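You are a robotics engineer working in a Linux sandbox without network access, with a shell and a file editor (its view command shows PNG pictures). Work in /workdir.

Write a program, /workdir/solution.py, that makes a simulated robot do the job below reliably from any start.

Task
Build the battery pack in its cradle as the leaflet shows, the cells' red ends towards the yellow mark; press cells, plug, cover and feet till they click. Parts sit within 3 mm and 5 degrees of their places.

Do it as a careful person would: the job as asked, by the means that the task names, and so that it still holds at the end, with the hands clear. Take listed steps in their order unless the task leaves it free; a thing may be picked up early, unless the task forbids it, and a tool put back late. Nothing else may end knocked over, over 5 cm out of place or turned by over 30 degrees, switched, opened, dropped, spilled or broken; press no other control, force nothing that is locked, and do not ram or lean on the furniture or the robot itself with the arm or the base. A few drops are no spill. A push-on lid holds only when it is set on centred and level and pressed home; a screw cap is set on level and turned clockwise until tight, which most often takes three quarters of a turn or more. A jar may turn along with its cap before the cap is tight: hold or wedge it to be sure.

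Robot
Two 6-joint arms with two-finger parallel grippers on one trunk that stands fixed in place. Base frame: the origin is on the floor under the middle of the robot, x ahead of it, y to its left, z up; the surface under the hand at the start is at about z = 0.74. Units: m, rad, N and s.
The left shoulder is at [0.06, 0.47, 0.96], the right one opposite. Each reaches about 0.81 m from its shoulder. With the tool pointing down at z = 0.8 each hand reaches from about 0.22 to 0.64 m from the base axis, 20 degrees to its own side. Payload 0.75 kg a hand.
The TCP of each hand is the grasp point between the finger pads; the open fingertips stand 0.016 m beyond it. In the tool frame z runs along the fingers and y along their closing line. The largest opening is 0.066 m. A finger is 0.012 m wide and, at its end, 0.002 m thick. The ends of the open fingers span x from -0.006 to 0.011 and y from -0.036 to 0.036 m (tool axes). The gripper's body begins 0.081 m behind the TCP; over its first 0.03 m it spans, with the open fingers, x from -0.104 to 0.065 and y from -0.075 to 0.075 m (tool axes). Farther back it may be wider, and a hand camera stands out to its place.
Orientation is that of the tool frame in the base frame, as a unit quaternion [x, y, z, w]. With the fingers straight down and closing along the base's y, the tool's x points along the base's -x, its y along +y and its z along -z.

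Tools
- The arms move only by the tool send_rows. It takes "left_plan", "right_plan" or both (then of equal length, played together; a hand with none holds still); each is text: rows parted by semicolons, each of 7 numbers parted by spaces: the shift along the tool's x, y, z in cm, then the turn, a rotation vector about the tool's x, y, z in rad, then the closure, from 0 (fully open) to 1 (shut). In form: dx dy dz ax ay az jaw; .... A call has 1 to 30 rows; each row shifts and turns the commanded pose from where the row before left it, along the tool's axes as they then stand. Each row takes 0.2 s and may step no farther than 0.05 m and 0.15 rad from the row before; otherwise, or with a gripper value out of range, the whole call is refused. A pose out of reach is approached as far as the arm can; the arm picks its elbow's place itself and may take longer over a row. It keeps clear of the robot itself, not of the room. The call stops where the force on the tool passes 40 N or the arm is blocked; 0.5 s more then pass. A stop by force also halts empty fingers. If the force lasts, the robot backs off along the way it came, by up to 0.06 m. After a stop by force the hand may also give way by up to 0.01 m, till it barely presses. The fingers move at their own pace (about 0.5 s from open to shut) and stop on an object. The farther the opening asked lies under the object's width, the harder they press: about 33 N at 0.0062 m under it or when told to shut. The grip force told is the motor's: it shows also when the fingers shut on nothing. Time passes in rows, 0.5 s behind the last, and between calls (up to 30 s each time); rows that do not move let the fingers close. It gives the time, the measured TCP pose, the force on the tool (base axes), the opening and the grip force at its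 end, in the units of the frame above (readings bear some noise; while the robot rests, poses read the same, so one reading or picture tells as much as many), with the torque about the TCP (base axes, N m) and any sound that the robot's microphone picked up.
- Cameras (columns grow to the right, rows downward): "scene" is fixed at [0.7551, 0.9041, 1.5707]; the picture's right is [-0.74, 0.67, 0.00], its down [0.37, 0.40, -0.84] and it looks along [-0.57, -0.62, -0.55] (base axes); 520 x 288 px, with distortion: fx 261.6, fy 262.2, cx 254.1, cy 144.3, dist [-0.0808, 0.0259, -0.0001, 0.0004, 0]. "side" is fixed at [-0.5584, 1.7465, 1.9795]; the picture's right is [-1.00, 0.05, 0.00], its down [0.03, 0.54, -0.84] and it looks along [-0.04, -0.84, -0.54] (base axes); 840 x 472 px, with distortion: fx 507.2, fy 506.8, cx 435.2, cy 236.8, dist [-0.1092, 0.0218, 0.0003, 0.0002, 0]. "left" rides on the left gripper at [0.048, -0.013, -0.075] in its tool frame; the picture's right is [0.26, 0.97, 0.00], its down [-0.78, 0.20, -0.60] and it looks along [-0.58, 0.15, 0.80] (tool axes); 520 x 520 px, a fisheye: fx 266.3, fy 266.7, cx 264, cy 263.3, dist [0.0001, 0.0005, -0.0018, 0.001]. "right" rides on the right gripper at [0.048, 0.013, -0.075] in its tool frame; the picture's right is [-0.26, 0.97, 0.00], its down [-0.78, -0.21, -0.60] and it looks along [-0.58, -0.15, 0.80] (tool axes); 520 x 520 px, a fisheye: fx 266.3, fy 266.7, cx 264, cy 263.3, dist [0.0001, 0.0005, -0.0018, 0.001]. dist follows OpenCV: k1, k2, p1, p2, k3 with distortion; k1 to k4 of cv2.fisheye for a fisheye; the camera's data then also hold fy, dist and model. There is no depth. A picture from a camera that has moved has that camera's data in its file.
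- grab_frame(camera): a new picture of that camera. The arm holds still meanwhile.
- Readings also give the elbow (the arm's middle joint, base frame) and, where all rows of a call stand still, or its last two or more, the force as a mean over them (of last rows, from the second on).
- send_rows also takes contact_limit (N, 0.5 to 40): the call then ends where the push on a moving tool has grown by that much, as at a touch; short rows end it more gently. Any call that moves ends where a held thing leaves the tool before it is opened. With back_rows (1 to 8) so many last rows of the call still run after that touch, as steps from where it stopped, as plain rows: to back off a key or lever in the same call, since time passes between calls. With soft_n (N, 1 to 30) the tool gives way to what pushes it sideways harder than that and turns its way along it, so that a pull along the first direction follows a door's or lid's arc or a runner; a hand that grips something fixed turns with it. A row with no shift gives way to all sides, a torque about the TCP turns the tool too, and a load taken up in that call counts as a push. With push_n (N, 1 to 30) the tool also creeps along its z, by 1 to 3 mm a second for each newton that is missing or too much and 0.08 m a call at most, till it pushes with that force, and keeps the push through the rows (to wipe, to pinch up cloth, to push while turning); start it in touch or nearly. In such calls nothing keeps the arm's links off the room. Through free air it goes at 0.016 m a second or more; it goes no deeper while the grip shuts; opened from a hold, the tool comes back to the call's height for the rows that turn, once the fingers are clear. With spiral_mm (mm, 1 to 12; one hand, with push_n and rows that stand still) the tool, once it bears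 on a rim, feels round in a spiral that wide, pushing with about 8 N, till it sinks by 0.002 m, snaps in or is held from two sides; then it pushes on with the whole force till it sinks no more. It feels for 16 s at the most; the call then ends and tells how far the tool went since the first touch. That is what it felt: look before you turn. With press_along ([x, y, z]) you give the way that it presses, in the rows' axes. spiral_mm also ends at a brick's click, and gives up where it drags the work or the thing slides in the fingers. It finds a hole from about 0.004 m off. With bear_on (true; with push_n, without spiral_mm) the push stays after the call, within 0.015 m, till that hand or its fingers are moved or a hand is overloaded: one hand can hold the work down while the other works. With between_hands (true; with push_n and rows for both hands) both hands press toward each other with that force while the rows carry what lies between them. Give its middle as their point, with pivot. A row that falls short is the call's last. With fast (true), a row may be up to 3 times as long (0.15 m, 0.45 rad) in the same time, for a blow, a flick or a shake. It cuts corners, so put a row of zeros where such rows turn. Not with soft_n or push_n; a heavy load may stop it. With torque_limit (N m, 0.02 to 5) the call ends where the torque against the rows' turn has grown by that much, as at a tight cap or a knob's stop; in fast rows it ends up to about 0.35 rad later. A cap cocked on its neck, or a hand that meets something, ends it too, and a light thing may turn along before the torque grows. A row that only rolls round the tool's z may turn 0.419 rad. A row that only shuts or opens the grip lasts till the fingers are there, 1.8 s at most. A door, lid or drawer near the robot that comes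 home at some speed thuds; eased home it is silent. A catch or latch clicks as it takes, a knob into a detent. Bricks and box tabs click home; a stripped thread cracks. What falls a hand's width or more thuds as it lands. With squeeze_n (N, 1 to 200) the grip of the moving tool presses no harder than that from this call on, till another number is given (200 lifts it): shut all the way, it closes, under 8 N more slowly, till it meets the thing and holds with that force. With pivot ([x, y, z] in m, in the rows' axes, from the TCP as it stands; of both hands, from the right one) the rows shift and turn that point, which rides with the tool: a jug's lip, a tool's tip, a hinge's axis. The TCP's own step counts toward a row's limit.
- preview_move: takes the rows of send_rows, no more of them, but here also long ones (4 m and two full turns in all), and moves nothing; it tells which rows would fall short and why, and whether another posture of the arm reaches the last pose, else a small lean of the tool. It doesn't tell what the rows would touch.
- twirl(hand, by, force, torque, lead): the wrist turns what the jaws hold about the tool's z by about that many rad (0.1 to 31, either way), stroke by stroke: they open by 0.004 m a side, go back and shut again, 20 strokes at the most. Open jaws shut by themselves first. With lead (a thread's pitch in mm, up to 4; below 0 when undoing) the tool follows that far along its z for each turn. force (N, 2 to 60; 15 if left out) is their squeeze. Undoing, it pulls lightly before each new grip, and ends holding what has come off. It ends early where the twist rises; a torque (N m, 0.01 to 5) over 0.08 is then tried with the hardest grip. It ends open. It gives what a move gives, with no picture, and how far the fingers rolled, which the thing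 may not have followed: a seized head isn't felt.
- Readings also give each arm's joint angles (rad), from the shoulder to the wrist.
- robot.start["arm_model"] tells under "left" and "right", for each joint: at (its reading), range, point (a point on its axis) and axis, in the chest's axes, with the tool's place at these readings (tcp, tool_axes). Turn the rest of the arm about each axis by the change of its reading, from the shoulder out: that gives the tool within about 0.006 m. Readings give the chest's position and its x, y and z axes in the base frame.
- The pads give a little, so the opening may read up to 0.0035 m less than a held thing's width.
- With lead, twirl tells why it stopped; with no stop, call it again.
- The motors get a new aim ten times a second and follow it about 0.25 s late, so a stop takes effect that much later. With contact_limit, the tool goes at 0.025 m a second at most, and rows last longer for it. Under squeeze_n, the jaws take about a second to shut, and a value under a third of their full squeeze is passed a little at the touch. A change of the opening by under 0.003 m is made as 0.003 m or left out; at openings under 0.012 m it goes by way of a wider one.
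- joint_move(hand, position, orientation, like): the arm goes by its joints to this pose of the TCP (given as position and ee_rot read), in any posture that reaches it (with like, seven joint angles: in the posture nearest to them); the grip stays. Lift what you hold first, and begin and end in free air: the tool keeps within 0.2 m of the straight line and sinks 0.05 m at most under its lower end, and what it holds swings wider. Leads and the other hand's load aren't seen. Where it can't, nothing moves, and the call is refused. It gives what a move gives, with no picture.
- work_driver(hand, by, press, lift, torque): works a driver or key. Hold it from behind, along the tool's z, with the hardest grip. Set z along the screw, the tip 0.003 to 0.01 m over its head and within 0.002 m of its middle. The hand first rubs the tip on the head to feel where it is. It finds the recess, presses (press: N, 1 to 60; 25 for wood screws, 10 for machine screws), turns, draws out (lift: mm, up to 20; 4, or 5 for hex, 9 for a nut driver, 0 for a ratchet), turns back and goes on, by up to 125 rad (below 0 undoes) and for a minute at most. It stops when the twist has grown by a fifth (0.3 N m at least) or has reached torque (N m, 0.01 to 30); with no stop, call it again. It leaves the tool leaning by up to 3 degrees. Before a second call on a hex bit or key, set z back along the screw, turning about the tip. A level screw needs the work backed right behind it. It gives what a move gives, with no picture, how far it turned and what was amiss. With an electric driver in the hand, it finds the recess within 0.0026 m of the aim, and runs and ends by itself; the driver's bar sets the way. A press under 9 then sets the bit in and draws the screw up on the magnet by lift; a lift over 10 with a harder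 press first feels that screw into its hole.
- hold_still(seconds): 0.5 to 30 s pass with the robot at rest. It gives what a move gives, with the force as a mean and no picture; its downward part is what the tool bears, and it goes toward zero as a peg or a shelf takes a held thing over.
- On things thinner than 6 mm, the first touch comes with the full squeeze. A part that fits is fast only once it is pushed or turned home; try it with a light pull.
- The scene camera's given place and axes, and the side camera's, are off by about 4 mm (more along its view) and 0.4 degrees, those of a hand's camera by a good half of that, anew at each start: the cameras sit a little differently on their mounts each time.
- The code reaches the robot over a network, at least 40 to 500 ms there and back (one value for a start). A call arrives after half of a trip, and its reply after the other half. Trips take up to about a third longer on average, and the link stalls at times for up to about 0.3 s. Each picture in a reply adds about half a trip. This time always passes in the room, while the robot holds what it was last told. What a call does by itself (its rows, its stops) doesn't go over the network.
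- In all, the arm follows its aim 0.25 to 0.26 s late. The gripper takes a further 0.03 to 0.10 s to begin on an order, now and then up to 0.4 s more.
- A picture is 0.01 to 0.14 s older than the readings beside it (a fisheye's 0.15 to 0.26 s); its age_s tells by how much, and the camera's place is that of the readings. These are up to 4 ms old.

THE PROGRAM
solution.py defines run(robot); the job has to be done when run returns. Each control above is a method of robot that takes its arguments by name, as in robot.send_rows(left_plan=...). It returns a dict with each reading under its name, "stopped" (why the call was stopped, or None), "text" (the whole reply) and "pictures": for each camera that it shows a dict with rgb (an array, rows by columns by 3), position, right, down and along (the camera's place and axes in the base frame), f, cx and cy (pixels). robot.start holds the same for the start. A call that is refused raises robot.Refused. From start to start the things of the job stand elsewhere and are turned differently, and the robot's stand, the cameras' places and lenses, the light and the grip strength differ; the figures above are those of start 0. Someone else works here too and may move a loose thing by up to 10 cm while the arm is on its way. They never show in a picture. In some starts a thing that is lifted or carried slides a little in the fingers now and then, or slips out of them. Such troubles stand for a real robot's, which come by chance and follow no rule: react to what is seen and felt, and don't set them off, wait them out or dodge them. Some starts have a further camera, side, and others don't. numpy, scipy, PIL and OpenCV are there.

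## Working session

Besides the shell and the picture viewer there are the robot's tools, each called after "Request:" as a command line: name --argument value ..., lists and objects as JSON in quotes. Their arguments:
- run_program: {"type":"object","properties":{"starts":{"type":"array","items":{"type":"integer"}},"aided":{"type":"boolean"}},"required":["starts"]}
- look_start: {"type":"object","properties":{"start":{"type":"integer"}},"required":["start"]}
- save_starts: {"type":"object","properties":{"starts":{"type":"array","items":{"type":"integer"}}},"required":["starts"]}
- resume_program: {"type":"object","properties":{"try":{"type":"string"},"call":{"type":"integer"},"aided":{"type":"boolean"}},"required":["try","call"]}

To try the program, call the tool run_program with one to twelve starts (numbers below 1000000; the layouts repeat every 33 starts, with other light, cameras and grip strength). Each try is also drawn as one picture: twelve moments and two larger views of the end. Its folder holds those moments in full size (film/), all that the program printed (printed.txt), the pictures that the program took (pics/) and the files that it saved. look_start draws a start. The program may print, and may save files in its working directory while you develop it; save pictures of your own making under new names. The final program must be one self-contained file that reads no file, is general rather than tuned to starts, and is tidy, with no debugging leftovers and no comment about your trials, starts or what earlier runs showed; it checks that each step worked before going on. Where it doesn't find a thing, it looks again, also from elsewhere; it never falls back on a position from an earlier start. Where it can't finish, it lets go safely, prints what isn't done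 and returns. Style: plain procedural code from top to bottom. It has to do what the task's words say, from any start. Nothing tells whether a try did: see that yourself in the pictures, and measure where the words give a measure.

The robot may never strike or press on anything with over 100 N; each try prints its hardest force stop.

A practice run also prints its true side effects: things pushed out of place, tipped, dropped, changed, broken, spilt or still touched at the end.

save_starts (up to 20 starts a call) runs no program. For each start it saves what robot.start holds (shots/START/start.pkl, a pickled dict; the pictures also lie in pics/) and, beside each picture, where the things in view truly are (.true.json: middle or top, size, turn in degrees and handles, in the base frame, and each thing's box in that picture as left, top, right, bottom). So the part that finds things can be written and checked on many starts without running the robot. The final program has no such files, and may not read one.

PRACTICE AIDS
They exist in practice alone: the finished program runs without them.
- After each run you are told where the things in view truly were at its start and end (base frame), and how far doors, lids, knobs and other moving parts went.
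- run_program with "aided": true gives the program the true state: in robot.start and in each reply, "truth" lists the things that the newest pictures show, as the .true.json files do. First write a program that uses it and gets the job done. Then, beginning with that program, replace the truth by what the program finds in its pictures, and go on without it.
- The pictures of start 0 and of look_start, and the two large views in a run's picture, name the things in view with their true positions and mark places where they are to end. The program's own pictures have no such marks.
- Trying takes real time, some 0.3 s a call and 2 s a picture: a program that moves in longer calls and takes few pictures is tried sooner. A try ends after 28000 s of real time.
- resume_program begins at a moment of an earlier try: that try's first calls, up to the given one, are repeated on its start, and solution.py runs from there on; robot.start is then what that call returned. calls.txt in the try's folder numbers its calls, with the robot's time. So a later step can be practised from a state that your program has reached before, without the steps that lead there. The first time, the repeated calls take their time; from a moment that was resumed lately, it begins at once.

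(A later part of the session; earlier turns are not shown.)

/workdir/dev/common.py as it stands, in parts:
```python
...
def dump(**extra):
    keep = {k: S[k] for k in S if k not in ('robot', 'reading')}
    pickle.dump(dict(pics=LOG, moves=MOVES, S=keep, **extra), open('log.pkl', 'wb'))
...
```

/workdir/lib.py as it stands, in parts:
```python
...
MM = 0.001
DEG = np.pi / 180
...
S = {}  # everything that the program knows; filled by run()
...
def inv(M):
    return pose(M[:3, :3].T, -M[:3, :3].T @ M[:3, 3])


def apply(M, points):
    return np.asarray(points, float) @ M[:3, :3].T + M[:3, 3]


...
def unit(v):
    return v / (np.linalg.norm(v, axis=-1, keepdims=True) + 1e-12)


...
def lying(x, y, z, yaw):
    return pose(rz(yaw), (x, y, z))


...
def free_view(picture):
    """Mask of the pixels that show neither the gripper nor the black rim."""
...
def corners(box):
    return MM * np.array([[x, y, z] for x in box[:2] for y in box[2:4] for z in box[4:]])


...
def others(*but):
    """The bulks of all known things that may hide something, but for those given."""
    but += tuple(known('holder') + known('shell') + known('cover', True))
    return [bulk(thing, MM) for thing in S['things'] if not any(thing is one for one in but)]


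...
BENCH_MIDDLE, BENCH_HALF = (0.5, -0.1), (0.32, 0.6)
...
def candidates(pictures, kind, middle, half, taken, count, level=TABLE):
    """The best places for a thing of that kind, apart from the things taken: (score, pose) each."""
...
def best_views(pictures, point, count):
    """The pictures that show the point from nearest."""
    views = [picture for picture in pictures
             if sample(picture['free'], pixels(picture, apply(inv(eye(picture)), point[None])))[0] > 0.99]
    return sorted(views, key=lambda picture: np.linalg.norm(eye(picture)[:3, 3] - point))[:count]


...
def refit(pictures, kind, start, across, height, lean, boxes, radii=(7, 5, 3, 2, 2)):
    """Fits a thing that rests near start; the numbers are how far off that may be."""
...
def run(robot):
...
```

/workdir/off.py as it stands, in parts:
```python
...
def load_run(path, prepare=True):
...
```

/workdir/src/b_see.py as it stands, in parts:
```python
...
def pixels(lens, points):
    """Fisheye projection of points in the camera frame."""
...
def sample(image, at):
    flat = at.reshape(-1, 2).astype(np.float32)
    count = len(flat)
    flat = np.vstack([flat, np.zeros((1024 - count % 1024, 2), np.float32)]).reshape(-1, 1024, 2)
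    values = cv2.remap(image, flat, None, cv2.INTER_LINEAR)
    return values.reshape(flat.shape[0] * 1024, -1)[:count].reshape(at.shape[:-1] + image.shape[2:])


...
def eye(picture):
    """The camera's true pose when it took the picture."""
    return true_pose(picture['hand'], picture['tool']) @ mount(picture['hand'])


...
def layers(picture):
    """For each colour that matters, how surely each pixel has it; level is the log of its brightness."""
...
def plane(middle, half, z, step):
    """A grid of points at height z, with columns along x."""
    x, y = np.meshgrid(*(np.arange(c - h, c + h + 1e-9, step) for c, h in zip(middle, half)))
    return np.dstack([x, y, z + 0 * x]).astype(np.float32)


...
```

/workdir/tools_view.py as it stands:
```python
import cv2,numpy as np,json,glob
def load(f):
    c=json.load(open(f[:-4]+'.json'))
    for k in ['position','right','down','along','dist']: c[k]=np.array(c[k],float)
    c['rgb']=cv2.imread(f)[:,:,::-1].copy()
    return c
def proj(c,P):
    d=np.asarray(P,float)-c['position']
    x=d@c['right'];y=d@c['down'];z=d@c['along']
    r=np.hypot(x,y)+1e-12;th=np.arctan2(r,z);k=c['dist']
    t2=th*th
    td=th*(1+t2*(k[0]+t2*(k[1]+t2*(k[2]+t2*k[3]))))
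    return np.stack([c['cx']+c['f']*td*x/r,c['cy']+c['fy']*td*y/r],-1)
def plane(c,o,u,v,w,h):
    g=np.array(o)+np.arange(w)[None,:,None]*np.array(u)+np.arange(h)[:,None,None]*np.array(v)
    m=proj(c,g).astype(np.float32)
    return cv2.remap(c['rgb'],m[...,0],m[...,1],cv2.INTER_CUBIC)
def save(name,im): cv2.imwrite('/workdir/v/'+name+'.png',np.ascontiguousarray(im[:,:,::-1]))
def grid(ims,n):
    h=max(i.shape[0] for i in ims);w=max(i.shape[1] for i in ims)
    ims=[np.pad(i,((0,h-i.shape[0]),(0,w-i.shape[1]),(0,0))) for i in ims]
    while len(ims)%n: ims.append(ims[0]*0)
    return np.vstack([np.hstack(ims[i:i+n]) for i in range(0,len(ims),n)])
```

View /workdir/v/a.png

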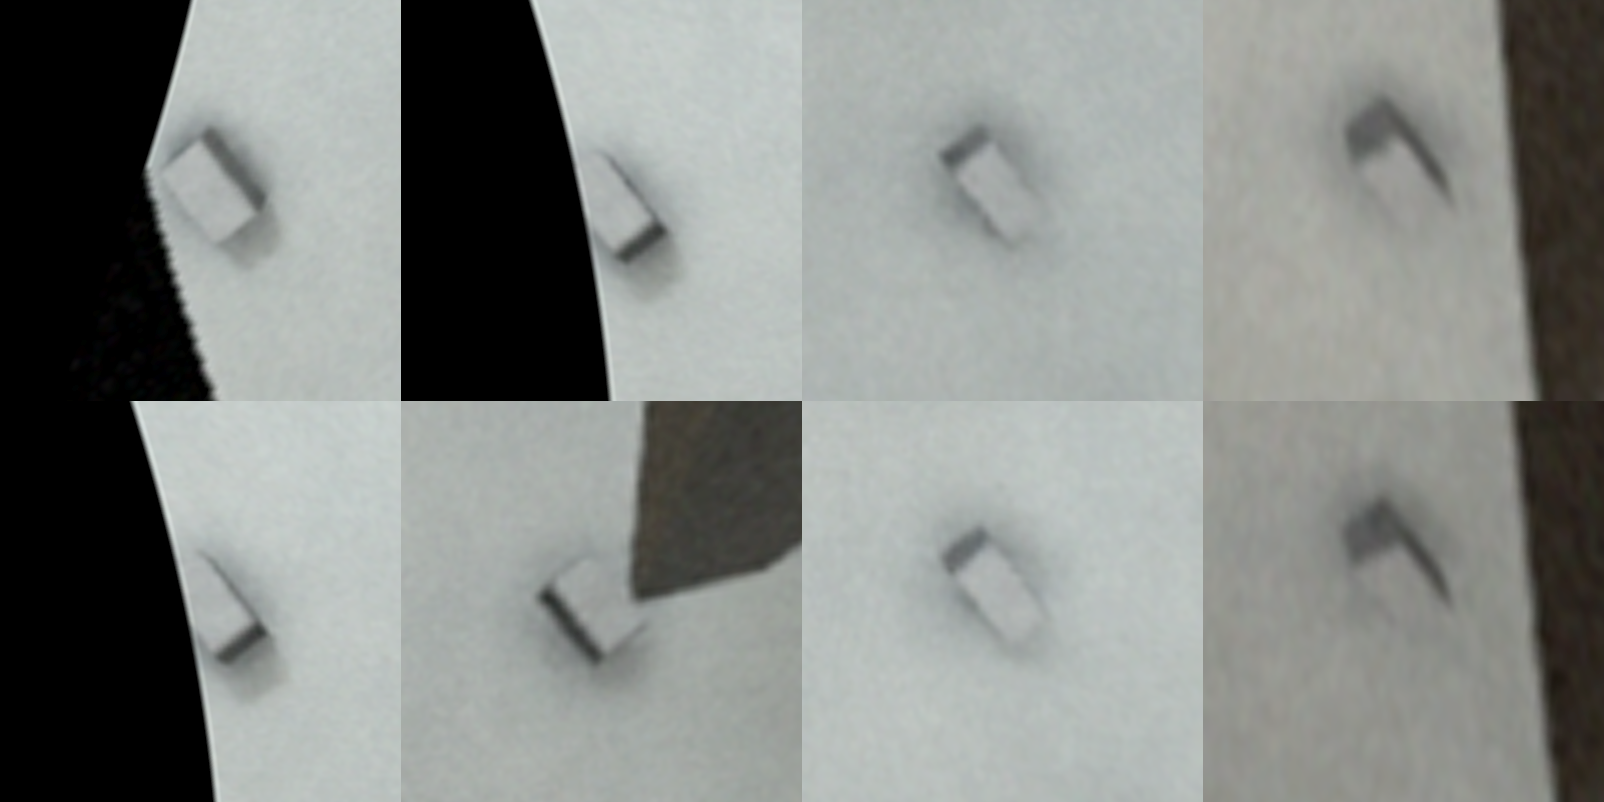

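```bash
cd /workdir && cat > tfoot.py <<'EOF'
from off import *
import sys
def feats(pictures, X):
    features = []
    for picture in pictures:
        at = lambda points: pixels(picture, apply(inv(eye(picture)) @ X, points))
        colour = lambda points: np.log(sample(picture['smooth'], at(points)) + 4).reshape(-1, 3)
        top = colour(plane((0, 0), (0.009, 0.0045), 0.012, 1.5 * MM))
        ring = np.array([[0.028 * np.cos(a), 0.025 * np.sin(a), 0] for a in np.linspace(0, 2 * np.pi, 40)])
        bare = sample(layers(picture)['plain'] * picture['free'], at(ring)) > 0.5
        r, g, b = top.mean(0) - np.median(colour(ring)[bare] if bare.sum() > 3 else top, 0)
        viewer = apply(inv(X), eye(picture)[:3, 3])
        sides = [colour(np.array([side])).mean() - top.mean()
                 for side in MM * np.array([(12, 0, 6), (-12, 0, 6), (0, 7, 6), (0, -7, 6)])
                 if (viewer - side)[:2] @ unit(side[:2]) > 0.25 * viewer[2]]
        free = sample(picture['free'], at(corners((-12, 12, -7, 7, 0, 12)))).min()
        features.append([((r + b) / 2 - g - 0.011) / 0.01, (r - b - 0.006) / 0.022, (g + 0.05) / 0.09,
                         max(top.mean(1).std() - 0.025, 0) / 0.015, max(max(sides, default=-0.45) + 0.45, 0) / 0.15, free])
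    return np.array(features)
if __name__ == '__main__':
    d = load_run('runs/035_start154')
    for last in (34, 128, 142, 184):
        pics = d['pics'][last - 7:last + 1]
        X = lying(0.399, -0.320, 0.738, 128 * DEG)
        print(feats(best_views(pics, X[:3, 3], 6), X))
EOF
./py tfoot.py; sed -n 60,281p src/b_see.py
```

```text
[[ 0.11 -0.48 -0.58  0.    0.    0.  ]
 [ 0.11 -0.02 -3.24 52.    0.    0.  ]
 [ 0.03  0.07 -0.8   6.54  0.    0.75]
 [ 0.32 -0.12 -0.34  0.21  0.    1.  ]
 [ 0.21 -0.39 -0.69  0.09  0.29  0.  ]]
[[ 0.28  0.01 -6.63 80.89  0.    0.  ]
 [-0.32  0.05 -0.7   6.14  0.    0.66]
 [ 0.04 -0.22 -0.32  0.03  0.    1.  ]
 [ 0.24 -0.59 -0.5   0.    0.    0.  ]]
[[-0.03 -0.27 -0.51  0.    0.    0.  ]
 [ 0.15 -0.2  -7.84 86.85  0.46  0.  ]
 [-0.17 -0.09 -0.67  5.37  0.    0.11]
 [-0.12 -0.45 -0.15  0.    0.    1.  ]
 [-0.27 -0.38 -0.43  0.    0.    0.  ]]
[[-0.39 -0.2  -0.51  0.    0.    0.  ]
 [ 0.02 -0.23 -5.18 72.61  0.    0.  ]
 [ 0.42 -0.16 -0.4   0.09  0.    1.  ]
 [ 0.06 -0.1  -0.31  0.    0.    1.  ]
 [ 0.28 -0.47 -0.53  0.39  0.    0.  ]]
def prepare(hand, raw, width):
    picture = {key: raw[key] for key in ('rgb', 'f', 'fy', 'cx', 'cy', 'dist')}
    camera = pose(orthonormal(np.stack([raw['right'], raw['down'], raw['along']], 1)), raw['position'])
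    picture.update(hand=hand, tool=camera @ inv(MOUNT[hand]), opening=width)
    picture['smooth'] = cv2.GaussianBlur(raw['rgb'].astype(np.float32), (0, 0), 0.7)
    picture['free'] = free_view(picture)
    return picture


def look(hand):
    return prepare(hand, call(S['robot'].grab_frame, camera=hand)['pictures'][hand], opening(hand))


def bench_grey(picture):
    """The colour that the bare bench has, or would have, at each pixel."""
    camera = eye(picture)
    places = plane(np.clip(camera[:2, 3], (0.42, -0.45), (0.5, 0.15)), (0.2, 0.3), TABLE, 6 * MM)
    at = pixels(picture, apply(inv(camera), places.reshape(-1, 3)))
    at = at[sample(picture['free'], at) > 0.99]
    colour = np.log(sample(picture['smooth'], at) + 4)
    level = colour.mean(1)
    tint = colour - level[:, None]
    grey = (np.abs(tint).max(1) < 0.2) & (level > np.log(55))
    if grey.sum() < 50:
        return np.full(3, 140.0)
    terms = lambda u, v: np.stack([1 + 0 * u, u, v, u * u, u * v, v * v], -1)
    A = terms(*(at / 260 - 1).T)
    field, own_tint = np.r_[np.percentile(level[grey], 40), np.zeros(5)], np.median(tint[grey], 0)
    for tolerance in (0.2, 0.15, 0.12, 0.1):
        bare = (np.abs(level - A @ field) < tolerance) & (np.abs(tint - own_tint).max(1) < tolerance / 3)
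        if bare.sum() > 20:
            field = np.linalg.solve(A[bare].T @ A[bare] + np.diag([0, 3, 3, 8, 8, 8]), A[bare].T @ level[bare])
            own_tint = np.median(tint[bare], 0)
    v, u = np.mgrid[:picture['rgb'].shape[0], :picture['rgb'].shape[1]] / 260 - 1
    return np.exp((terms(u, v) @ field)[..., None] + own_tint)


def layers(picture):
    """For each colour that matters, how surely each pixel has it; level is the log of its brightness."""
    if 'layers' not in picture:
        r, g, b = np.moveaxis(np.log((picture['smooth'] + 4) / bench_grey(picture)), -1, 0).astype(np.float32)
        level = (r + g + b) / 3
        ramp = lambda value, low, high: np.clip((value - low) / (high - low), 0, 1)
        tint = np.maximum(np.abs(r - g), np.abs(b - g))
        picture['layers'] = {
            'green': ramp(np.minimum(g - r, g - b + 0.1), 0.15, 0.35) * ramp(g, -1.5, -1.1),
            'red': ramp(r - g, 0.45, 0.7) * ramp(r, -1.0, -0.7),
            'yellow': ramp(g - b, 0.35, 0.55) * ramp(r - g, -0.08, 0) * ramp(r - g, 0.55, 0.4) * ramp(r, -0.6, -0.4),
            'blue': ramp(np.minimum(b - r, b - g + 0.2), 0.25, 0.45) * ramp(b, -0.9, -0.6),
            'dark': ramp(level, -0.55, -0.8) * ramp(tint, 0.45, 0.3),
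            'cream': ramp(r, 0.06, 0.2) * ramp(r - g, 0.3, 0.2),
            'gold': ramp(g - b, 0.06, 0.25) * ramp(r, -0.25, 0) * ramp(r - g, 0.4, 0.3) * ramp(r - g, -0.08, -0.02),
            'plain': ramp(tint, 0.13, 0.08) * ramp(level, 0.2, 0.13) * ramp(level, -0.55, -0.4),
            'floor': ramp(r - b, 0.25, 0.4) * ramp(r - g, 0.12, 0.2) * ramp(r - g, 0.8, 0.65),
            'strange': np.maximum.reduce([ramp(tint, 0.12, 0.2), ramp(level, 0.18, 0.25), ramp(level, -0.9, -1.2)]),
            'level': np.clip(level, -0.5, 0.2)}
    return picture['layers']


def plane(middle, half, z, step):
    """A grid of points at height z, with columns along x."""
    x, y = np.meshgrid(*(np.arange(c - h, c + h + 1e-9, step) for c, h in zip(middle, half)))
    return np.dstack([x, y, z + 0 * x]).astype(np.float32)


def evidence(pictures, places, names, taken=()):
    """The named layers at the places, the nearest views counting most, and where anything was seen.

    What the things taken cover in a picture is left out."""
    total, sums = 1e-9, dict.fromkeys(names, 0)
    for picture in pictures:
        points = apply(inv(eye(picture)), places)
        at = pixels(picture, points).astype(np.float32)
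        free = cv2.remap(picture['free'] * ~covered(picture, taken), at, None, cv2.INTER_LINEAR) > 0.99
        weight = free / (10 * np.linalg.norm(points, axis=-1)) ** 6
        total = total + weight
        for name in names:
            sums[name] = sums[name] + weight * cv2.remap(layers(picture)[name], at, None, cv2.INTER_LINEAR)
    return {name: (value / total).astype(np.float32) for name, value in sums.items()}, total > 1e-6


# ---------------------------------------------------------------- fitting outlines
# An outline is an array with one row for each edge point: place, direction of the edge, a direction
# that points out of the thing, and the mix of red, green and blue that is higher inside than outside.

BRIGHT = np.ones(3) / 3
DARK = -BRIGHT
YELLOW = np.array([0.5, 0.5, -1])
GREEN = np.array([-0.6, 1, -0.4])
RED = np.array([1, -0.6, -0.4])
BLUE = np.array([-0.8, -0.2, 1])
EITHER = np.zeros(3)  # stands for brighter or darker


def edge(a, b, outward, colour, step=3.0, margin=1.0):
    """Edge points from a to b, both in mm."""
    a, b = np.array(a, float), np.array(b, float)
    length = np.linalg.norm(b - a)
    t = np.linspace(margin / length, 1 - margin / length, max(2, int(length / step)))[:, None]
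    return np.hstack([(a + (b - a) * t) * MM, np.tile(np.r_[(b - a) / length, outward, colour], (len(t), 1))])


def rectangle(x0, x1, y0, y1, z, colour, step=3.0, margin=1.0):
    return np.vstack([edge((x0, y0, z), (x1, y0, z), (0, -1, 0), colour, step, margin),
                      edge((x0, y1, z), (x1, y1, z), (0, 1, 0), colour, step, margin),
                      edge((x0, y0, z), (x0, y1, z), (-1, 0, 0), colour, step, margin),
                      edge((x1, y0, z), (x1, y1, z), (1, 0, 0), colour, step, margin)])


def box_outline(low, high, viewer, colour, step=3.0):
    """The silhouette of a box (mm) as seen from viewer (m)."""
    limits = np.array([low, high], float)
    facing = np.array([viewer / MM < limits[0], viewer / MM > limits[1]])
    edges = []
    for i, j in ((1, 2), (0, 2), (0, 1)):
        for si, sj in ((0, 0), (0, 1), (1, 0), (1, 1)):
            if facing[si, i] != facing[sj, j]:
                ends, outward = limits.copy(), np.zeros(3)
                ends[:, i], ends[:, j] = limits[si, i], limits[sj, j]
                outward[[i, j]] = 2 * si - 1, 2 * sj - 1
                edges.append(edge(ends[0], ends[1], outward, colour, step, 0.6))
    return np.vstack(edges) if edges else np.zeros((0, 12))


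def hidden(points, viewer, boxes):
    """Which points lie behind one of the boxes, each given as (pose, low corner, high corner)."""
    behind = np.zeros(len(points), bool)
    for frame, low, high in boxes:
        origin = apply(inv(frame), viewer)
        rays = apply(inv(frame), points) - origin + 1e-12
        near, far = np.sort([(np.array(low) - origin) / rays, (np.array(high) - origin) / rays], 0)
        behind |= near.max(1) < np.minimum(far.min(1), 0.995)
    return behind


def find_edges(picture, M, outline, radius):
    """For each outline point the best edge within radius pixels: place, normal, strength, in view."""
    P = outline[:, :3]
    at = pixels(picture, apply(M, P))
    along = unit(pixels(picture, apply(M, P + outline[:, 3:6] * 1e-4)) - at)
    normal = along[:, ::-1] * [1, -1]
    normal *= np.sign(((pixels(picture, apply(M, P + outline[:, 6:9] * 1e-4)) - at) * normal).sum(1))[:, None]
    steps = np.arange(-radius - 1, radius + 1.01, 0.5)
    comb = (at[:, None, None] + steps[:, None, None] * normal[:, None, None]
            + np.array([-1.3, 0, 1.3])[:, None] * along[:, None, None])
    either = ~outline[:, 9:].any(1, keepdims=True)
    profile = (sample(picture['smooth'], comb).mean(2) * (outline[:, 9:] + either * BRIGHT)[:, None]).sum(2)
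    free = sample(picture['free'], comb[:, :, 1]) > 0.99
    slope = (profile[:, :-2] - profile[:, 2:]) * (free[:, :-2] & free[:, 2:])
    slope = np.where(either, np.abs(slope), slope)
    peaks = slope[:, 1:-1] * ((slope[:, 1:-1] >= slope[:, :-2]) & (slope[:, 1:-1] >= slope[:, 2:]))
    best = (peaks * (1 - 0.5 * (steps[2:-2] / radius) ** 2)).argmax(1)
    rows = np.arange(len(P))
    a, b, c = (slope[rows, best + i] for i in range(3))
    offset = steps[best + 2] + 0.25 * np.clip((a - c) / (a - 2 * b + c - 1e-6), -1, 1)
    middle = len(steps) // 2
    return at + offset[:, None] * normal, normal, peaks[rows, best], free[:, middle - 2:middle + 3].all(1)


def fit(pictures, shape, start, spread, boxes=(), radii=(7, 5, 3, 2, 2), least=3.0):
    """Fits shape (viewer -> outline) near the pose start; spread is the prior's deviation in start's axes.

    Gives the pose, the information that the pictures hold on it, the number of edge points
    in view, the number of those that agree, and their share."""
    prior = np.diag(1 / np.square(spread))
    X, info, count, in_view = start, np.zeros((6, 6)), 0, 0
    for radius in radii:
        views = []
        for picture in pictures:
            camera = eye(picture)
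            outline = shape(apply(inv(X), camera[:3, 3]))
            outline = outline[~hidden(apply(X, outline[:, :3]), camera[:3, 3], boxes)]
            if len(outline) > 5:
                views.append((picture, inv(camera), outline[:, :3],
                              *find_edges(picture, inv(camera) @ X, outline, radius)))
        for _ in range(3):
            info, pull, count, in_view = np.zeros((6, 6)), np.zeros(6), 0, 0
            for picture, to_camera, P, found, normal, strength, free in views:
                M = to_camera @ X
                points = apply(M, P)
                at = pixels(picture, points)
                miss = ((at - found) * normal).sum(1)
                slope = np.stack([((pixels(picture, points + d * 1e-5) - at) * normal).sum(1)
                                  for d in M[:3, :3].T], 1) / 1e-5
                J = np.hstack([slope, np.cross(P, slope)])
                trust = free * np.clip(strength / least - 1, 0, 1)
                weight = trust / (1 + (miss / (0.3 * radius)) ** 2) ** 2 / (0.45 * radius) ** 2
                info, pull = info + J.T @ (J * weight[:, None]), pull + J.T @ (weight * miss)
                count, in_view = count + int(((trust > 0) & (np.abs(miss) < 1)).sum()), in_view + free.sum()
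            X = X @ twist(-np.linalg.solve(info + prior, pull + prior @ untwist(inv(start) @ X)))
    return {'pose': X, 'info': info, 'in view': in_view, 'count': count, 'share': count / max(in_view, 1)}


def scan(picture, shape, start, reach, turn, boxes=()):
    """The pose on the plane of start, within reach and turn of it, where the outline meets most edges."""
    camera = eye(picture)
    outline = shape(apply(inv(start), camera[:3, 3]))
    outline = outline[~hidden(apply(start, outline[:, :3]), camera[:3, 3], boxes)]
    outline = outline[::max(1, len(outline) // 70)]
    if len(outline) < 6:
        return start
    blurred = cv2.GaussianBlur(picture['smooth'], (0, 0), 1.5)
    slopes = [cv2.Sobel(blurred, -1, dx, 1 - dx) / 8 * picture['free'][..., None] for dx in (1, 0)]
    step = max(3.0 * np.linalg.norm(camera[:3, 3] - start[:3, 3]) / picture['f'], reach / 14)
    grid = np.arange(-int(reach / step), int(reach / step) + 1) * step
    shifts = np.stack(np.meshgrid(grid, grid, [0]), -1).reshape(-1, 3)
    turns = int(turn * np.abs(outline[:, :2]).max() / step / 1.5) + 1
    best = (-1, start)
    for angle in np.linspace(-turn, turn, 2 * turns + 1):
        X = start @ pose(rz(angle))
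        M = inv(camera) @ X
        points = apply(M, outline[:, :3])
        at = pixels(picture, points)
        normal = unit(pixels(picture, apply(M, outline[:, :3] + outline[:, 3:6] * 1e-4)) - at)[:, ::-1] * [1, -1]
        outward = pixels(picture, apply(M, outline[:, :3] + outline[:, 6:9] * 1e-4)) - at
        normal *= np.sign((outward * normal).sum(1))[:, None]
        moved = pixels(picture, (points + (shifts @ M[:3, :3].T)[:, None]).astype(np.float32))
        drop = -sum((sample(slopes[i], moved) * (outline[:, 9:] * normal[:, i:i + 1])).sum(2) for i in (0, 1))
        score = np.sqrt(np.clip(drop, 0, 12)).sum(1)
        if score.max() > best[0]:
            best = (score.max(), X @ shift(*shifts[score.argmax()]))
    return best[1]
```

```bash
cd /workdir && nproc && cat > tfoot2.py <<'EOF'
from off import *
from tfoot import feats
import re, sys
from multiprocessing import Pool
def one(run):
    cv2.setNumThreads(1)
    d = load_run(run); L = open(run + '/notes.txt').read().split('\n')
    rows = []
    surveys = [int(re.match(r'\[\d+\|(\d+)', l).group(1)) for l in L if 'SURVEY' in l][:3]
    for n, last in enumerate(surveys):
        if last + 1 >= len(d['pics']): continue
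        pics = d['pics'][(0 if n == 0 else last - 7):last + (1 if n else -3)]
        things = d['pics'][last + 1]['things']
        feet = [t['pose'][:2, 3] for p in d['pics'] for t in p['things'] if t['kind'] == 'foot' and not t['placed']]
        if any(t['kind'] == 'foot' and t['placed'] for t in things): continue
        S['things'] = [t for t in things if t['kind'] != 'foot']
        for score, X in candidates(pics, 'foot', BENCH_MIDDLE, BENCH_HALF, S['things'], 32):
            views = best_views(pics, X[:3, 3], 3)
            if score < 1.0 or not views: continue
            r = refit(views, 'foot', X, 0.005, 0.0012, 0.01, others(), (4, 3, 2, 2))
            if r['share'] <= 0.3: continue
            allv = best_views(pics, X[:3, 3], 8)
            F = feats(allv, r['pose'])
            tops = apply(r['pose'], corners((-9, 9, -4.5, 4.5, 12, 12)))
            F[:, 5] = [sample(p['free'], pixels(p, apply(inv(eye(p)), tops))).min() for p in allv]
            rows.append(dict(run=run, last=last, true=min(np.linalg.norm(f - r['pose'][:2, 3]) for f in feet) < 0.008, F=F, share=r['share'], score=score, at=r['pose'][:2, 3]))
    return rows
if __name__ == '__main__':
    runs = sorted(glob.glob('runs/03[045]_start*'))
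    with Pool(4) as pool: rows = sum(pool.map(one, runs), [])
    pickle.dump(rows, open('foot_rows.pkl', 'wb'))
EOF
time ./py tfoot2.py && cat > tfoot3.py <<'EOF'
import pickle, numpy as np
np.set_printoptions(linewidth=200, suppress=True, precision=2)
rows = pickle.load(open('foot_rows.pkl', 'rb'))
sc = lambda F: 1 - np.square(np.median(F[:, :5], 0)).sum() / 10
def whole(F, n): 
    G = F[F[:, 5] > 0.99][:n]
    return sc(G) if len(G) else -1
for name, f in (('now', lambda F: sc(F[:4])), ('whole4', lambda F: whole(F, 4)), ('whole3', lambda F: whole(F, 3)), ('five', lambda F: sc(F[:5]))):
    t = np.array([f(r['F']) for r in rows if r['true']]); n = np.array([f(r['F']) for r in rows if not r['true']])
    print(name, len(t), 'true low', np.sort(t)[:10], len(n), 'false high', np.sort(n)[::-1][:10])
EOF
./py tfoot3.py
```

```text
Shell command timed out.
Tool interaction exceeded 880.0 seconds.
```

```bash

```

```text
(no output)
```

```bash
cd /workdir && pkill -f tfoot2.py; sleep 1; nproc; free -g | head -2; cat py; ls -la foot_rows.pkl 2>&1; ps aux --sort=-%cpu | head -4 | cut -c1-150
```

```text
2
               total        used        free      shared  buff/cache   available
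Mem:               3           0           3           0           0           3
#!/bin/bash
cd /workdir; PYTHONPATH=/workdir:$PYTHONPATH exec python3 "$@"
ls: cannot access 'foot_rows.pkl': No such file or directory
USER       PID %CPU %MEM    VSZ   RSS TTY      STAT START   TIME COMMAND
root        51  3.0  0.0      0     0 ?        S    07:12  25:13 [kswapd0]
root         1  0.6  0.3  67892 13356 ?        S<Ll 07:12   5:26 /process_api --firecracker-init --addr 0.0.0.0:2024 --max-ws-buffer-size 32768 --bloc
```

```bash
cd /workdir && python3 - <<'EOF'
s = open('tfoot2.py').read()
s = s.replace("d = load_run(run);", "d = load_run(run, False);")
s = s.replace("        things = d['pics'][last + 1]['things']\n", "        pics = [dict(p, smooth=cv2.GaussianBlur(p['rgb'].astype(np.float32), (0, 0), 0.7), free=free_view(p)) for p in pics]\n        things = d['pics'][last + 1]['things']\n")
s = s.replace("    with Pool(4) as pool: rows = sum(pool.map(one, runs), [])\n    pickle.dump(rows, open('foot_rows.pkl', 'wb'))", "    rows = []\n    for run in runs[::-1]:\n        rows += one(run); pickle.dump(rows, open('foot_rows.pkl', 'wb')); print(run[-3:], end=' ', flush=True)")
s = s.replace("    cv2.setNumThreads(1)\n", "")
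open('tfoot2.py', 'w').write(s)
EOF
timeout 540 ./py tfoot2.py; cat > tfoot3.py <<'EOF'
import pickle, numpy as np
np.set_printoptions(linewidth=200, suppress=True, precision=2)
rows = pickle.load(open('foot_rows.pkl', 'rb'))
sc = lambda F: 1 - np.square(np.median(F[:, :5], 0)).sum() / 10
def whole(F, n): 
    G = F[F[:, 5] > 0.99][:n]
    return sc(G) if len(G) else -1
for name, f in (('now', lambda F: sc(F[:4])), ('whole4', lambda F: whole(F, 4)), ('whole3', lambda F: whole(F, 3)), ('five', lambda F: sc(F[:5]))):
    t = np.array([f(r['F']) for r in rows if r['true']]); n = np.array([f(r['F']) for r in rows if not r['true']])
    print(name, len(t), 'true low', np.sort(t)[:10], len(n), 'false high', np.sort(n)[::-1][:10])
EOF
timeout 20 ./py tfoot3.py
```

```text
166 165 159 155 154 153 152 151 150 149 148 147 146 145 144 131 130 129 128 127 126 125 124 123 t99 110 109 108 107 106 105 104 103 102 101 100 now 165 true low [-290.21   -0.31    0.47    0.53    0.55    0.76    0.78    0.78    0.81    0.83] 1442 false high [0.87 0.82 0.81 0.8  0.64 0.63 0.62 0.6  0.57 0.56]
whole4 165 true low [0.47 0.53 0.55 0.76 0.78 0.79 0.81 0.83 0.86 0.87] 1442 false high [0.87 0.82 0.81 0.8  0.76 0.74 0.71 0.67 0.64 0.62]
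whole3 165 true low [0.47 0.53 0.55 0.76 0.78 0.79 0.81 0.86 0.87 0.9 ] 1442 false high [0.87 0.82 0.81 0.76 0.74 0.71 0.67 0.64 0.62 0.6 ]
five 165 true low [-290.21    0.47    0.53    0.55    0.76    0.78    0.78    0.81    0.83    0.84] 1442 false high [0.87 0.82 0.81 0.8  0.64 0.63 0.62 0.6  0.57 0.56]
```

```bash
cd /workdir && cat >> tfoot3.py <<'EOF'
for r in rows: r['s'] = whole(r['F'], 4)
show = lambda r: print(r['run'][5:], r['last'], (r['at'] * 1000).round(), 'foot %.2f share %.2f pattern %.2f' % (r['s'], r['share'], r['score']), (r['F'][:, 5] > 0.99).sum(), np.median(r['F'][r['F'][:, 5] > 0.99][:4, :5], 0))
for r in sorted([r for r in rows if not r['true']], key=lambda r: -r['s'])[:12]: show(r)
print()
for r in sorted([r for r in rows if r['true']], key=lambda r: r['s'])[:8]: show(r)
print('true pattern', np.percentile([r['score'] for r in rows if r['true']], [0, 2, 10, 50, 90]), 'share', np.percentile([r['share'] for r in rows if r['true']], [0, 2, 10, 50, 90]))
from collections import Counter
c = Counter((r['run'], r['last']) for r in rows if r['true']); print([k for k in {(r['run'], r['last']) for r in rows} if c[k] < 2])
EOF
timeout 20 ./py tfoot3.py | tail -24
```

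```text
five 165 true low [-290.21    0.47    0.53    0.55    0.76    0.78    0.78    0.81    0.83    0.84] 1442 false high [0.87 0.82 0.81 0.8  0.64 0.63 0.62 0.6  0.57 0.56]
030_start108 32 [ 396. -684.] foot 0.87 share 0.42 pattern 1.29 1 [-0.65 -0.71  0.13  0.61  0.  ]
034_start129 11 [ 636. -294.] foot 0.82 share 0.38 pattern 1.26 3 [-0.89 -0.41  0.73  0.    0.53]
034_start123 11 [577. 426.] foot 0.81 share 0.50 pattern 1.39 1 [-1.16 -0.29  0.68  0.    0.  ]
035_start154 11 [ 583. -391.] foot 0.80 share 0.32 pattern 1.23 4 [-0.8  -0.41  0.13  0.51  0.97]
034_start126 11 [ 467. -685.] foot 0.76 share 0.38 pattern 1.28 2 [-0.95 -0.52  0.24  0.67  0.87]
035_start159 115 [ 475. -686.] foot 0.74 share 0.34 pattern 1.18 2 [-0.84 -0.7   0.15  0.96  0.7 ]
035_start159 39 [ 463. -686.] foot 0.71 share 0.31 pattern 1.25 2 [-1.03 -0.59  0.14  0.86  0.86]
035_start159 11 [ 465. -686.] foot 0.67 share 0.41 pattern 1.27 2 [-1.2  -0.56  0.23  0.75  0.98]
034_start131 39 [ 342. -461.] foot 0.64 share 0.33 pattern 1.25 2 [-0.94 -0.53  0.19  0.4   1.48]
030_start108 32 [ 366. -684.] foot 0.62 share 0.48 pattern 1.31 1 [-0.78 -0.43  0.26  0.55  1.62]
035_start152 11 [ 316. -438.] foot 0.60 share 0.36 pattern 1.24 2 [-0.99 -0.68  0.26  0.18  1.55]
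030_start108 11 [ 411. -684.] foot 0.57 share 0.65 pattern 1.23 1 [-1.46 -0.37  0.39  1.16  0.71]

034_start125 24 [ 425. -682.] foot 0.47 share 0.40 pattern 1.31 1 [-1.1  -0.66  0.25  0.2   1.88]
034_start125 34 [ 426. -682.] foot 0.53 share 0.40 pattern 1.32 1 [-1.11 -0.65  0.29  0.11  1.71]
034_start125 11 [ 421. -682.] foot 0.55 share 0.38 pattern 1.34 1 [-1.04 -0.47  0.27  0.1   1.76]
035_start165 11 [435. -77.] foot 0.76 share 0.98 pattern 1.71 3 [0.25 1.36 0.72 0.   0.  ]
030_start99 11 [435. -78.] foot 0.78 share 0.98 pattern 1.91 3 [-0.26  1.13  0.92  0.07  0.  ]
035_start165 47 [435. -77.] foot 0.79 share 0.97 pattern 1.82 3 [-0.22  1.06  0.76  0.58  0.  ]
030_start106 11 [ 342. -334.] foot 0.81 share 0.73 pattern 1.58 3 [ 0.04 -0.26 -0.41  1.28  0.  ]
035_start150 11 [ 546. -305.] foot 0.83 share 0.72 pattern 1.65 4 [-0.11  0.04 -0.57  1.17  0.05]
true pattern [1.31 1.41 1.5  1.65 1.83] share [0.38 0.43 0.62 0.78 0.91]
[]
```

```bash
cd /workdir && cat > tfoot4.py <<'EOF'
import pickle, numpy as np
np.set_printoptions(linewidth=200, suppress=True, precision=2)
rows = pickle.load(open('foot_rows.pkl', 'rb'))
sc = lambda F: 1 - np.square(np.median(F[:, :5], 0)).sum() / 10
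for r in rows:
    G = r['F'][r['F'][:, 5] > 0.99][:4]
    r['s'] = sc(G) if len(G) else -1
    r['true'] &= r['at'][1] > -0.65
for a, b in ((0, 0.2), (0, 1), (1, 0.2), (1, 0.5), (1, 1), (0.5, 0.5)):
    f = lambda r: r['s'] + a * (min(r['score'], 1.7) - 1.7) + b * (r['share'] - 0.8)
    t = np.array([f(r) for r in rows if r['true']]); n = np.array([f(r) for r in rows if not r['true']])
    print(a, b, 'true low', np.sort(t)[:6], 'false high', np.sort(n)[::-1][:8])
for r in rows:
    if '125' in r['run'] and r['s'] > 0: print(r['last'], r['at'] * 1000, '%.2f %.2f %.2f' % (r['s'], r['share'], r['score']), r['true'])
EOF
timeout 20 ./py tfoot4.py; grep -n "SURVEY\|CLOSELY\|PLAN foot\|TAKE False" runs/034_start125/notes.txt | cut -c1-150
```

```text
0 0.2 true low [0.79 0.8  0.81 0.82 0.83 0.84] false high [0.79 0.75 0.74 0.7  0.67 0.64 0.61 0.59]
0 1 true low [0.57 0.58 0.58 0.61 0.67 0.7 ] false high [0.51 0.49 0.42 0.4  0.33 0.31 0.3  0.28]
1 0.2 true low [0.62 0.64 0.64 0.66 0.66 0.67] false high [0.44 0.38 0.3  0.25 0.23 0.2  0.17 0.16]
1 0.5 true low [0.51 0.53 0.54 0.55 0.61 0.62] false high [0.35 0.27 0.17 0.13 0.08 0.08 0.07 0.04]
1 1 true low [0.33 0.34 0.38 0.38 0.48 0.52] false high [ 0.2   0.07 -0.04 -0.05 -0.07 -0.09 -0.09 -0.1 ]
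0.5 0.5 true low [0.64 0.64 0.65 0.65 0.71 0.72] false high [0.5  0.47 0.39 0.34 0.32 0.27 0.26 0.25]
11 [ 395.52 -300.52] 0.98 0.89 1.95 True
11 [439.2  112.55] 0.96 0.91 1.61 True
11 [ 420.85 -681.98] 0.55 0.38 1.34 False
24 [ 395.82 -300.44] 1.00 0.79 1.94 True
24 [439.37 112.4 ] 0.96 0.91 1.66 True
24 [ 424.61 -681.88] 0.47 0.40 1.31 False
24 [439.66  86.01] 0.03 0.34 1.26 False
24 [335.52 319.44] 0.40 0.44 1.23 False
24 [426.07  93.3 ] 0.15 0.33 1.22 False
34 [ 395.84 -299.92] 0.96 0.81 1.96 True
34 [439.16 112.71] 0.98 0.92 1.64 True
34 [648.31 469.05] 0.12 0.55 1.48 False
34 [ 426.34 -682.1 ] 0.53 0.40 1.32 False
1:[79|11] SURVEY 1116112
24:[168|24] SURVEY 1116112
33:[215|34] SURVEY 1116112
34:[225|34] TAKE False 
63:[296|50] SURVEY 1116112
64:[307|50] TAKE False 
310:[818|121] SURVEY 1116112
312:[826|121] PLAN foot left seat0 cost 0.0 lean 0 0 from [438.8 112.7 738.3] to [493.1 188.7 769.7]
334:[857|127] PLAN foot right spot cost 20.9 lean 11 11 from [ 420.5 -682.1  739.9] to [315. -75. 740.]
336:[883|136] SURVEY 1116112
337:[890|136] TAKE False 
338:[890|136] PLAN foot right spot cost 27.8 lean 0 0 from [ 418.4 -682.4  740. ] to [330. -90. 740.]
340:[916|145] SURVEY 1116112
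341:[924|145] TAKE False 
342:[924|145] PLAN foot right seat0 cost 1.7 lean 29 29 from [ 395.5 -300.7  738.1] to [493.4  32.7 769.7]
363:[978|159] SURVEY 1116112
```

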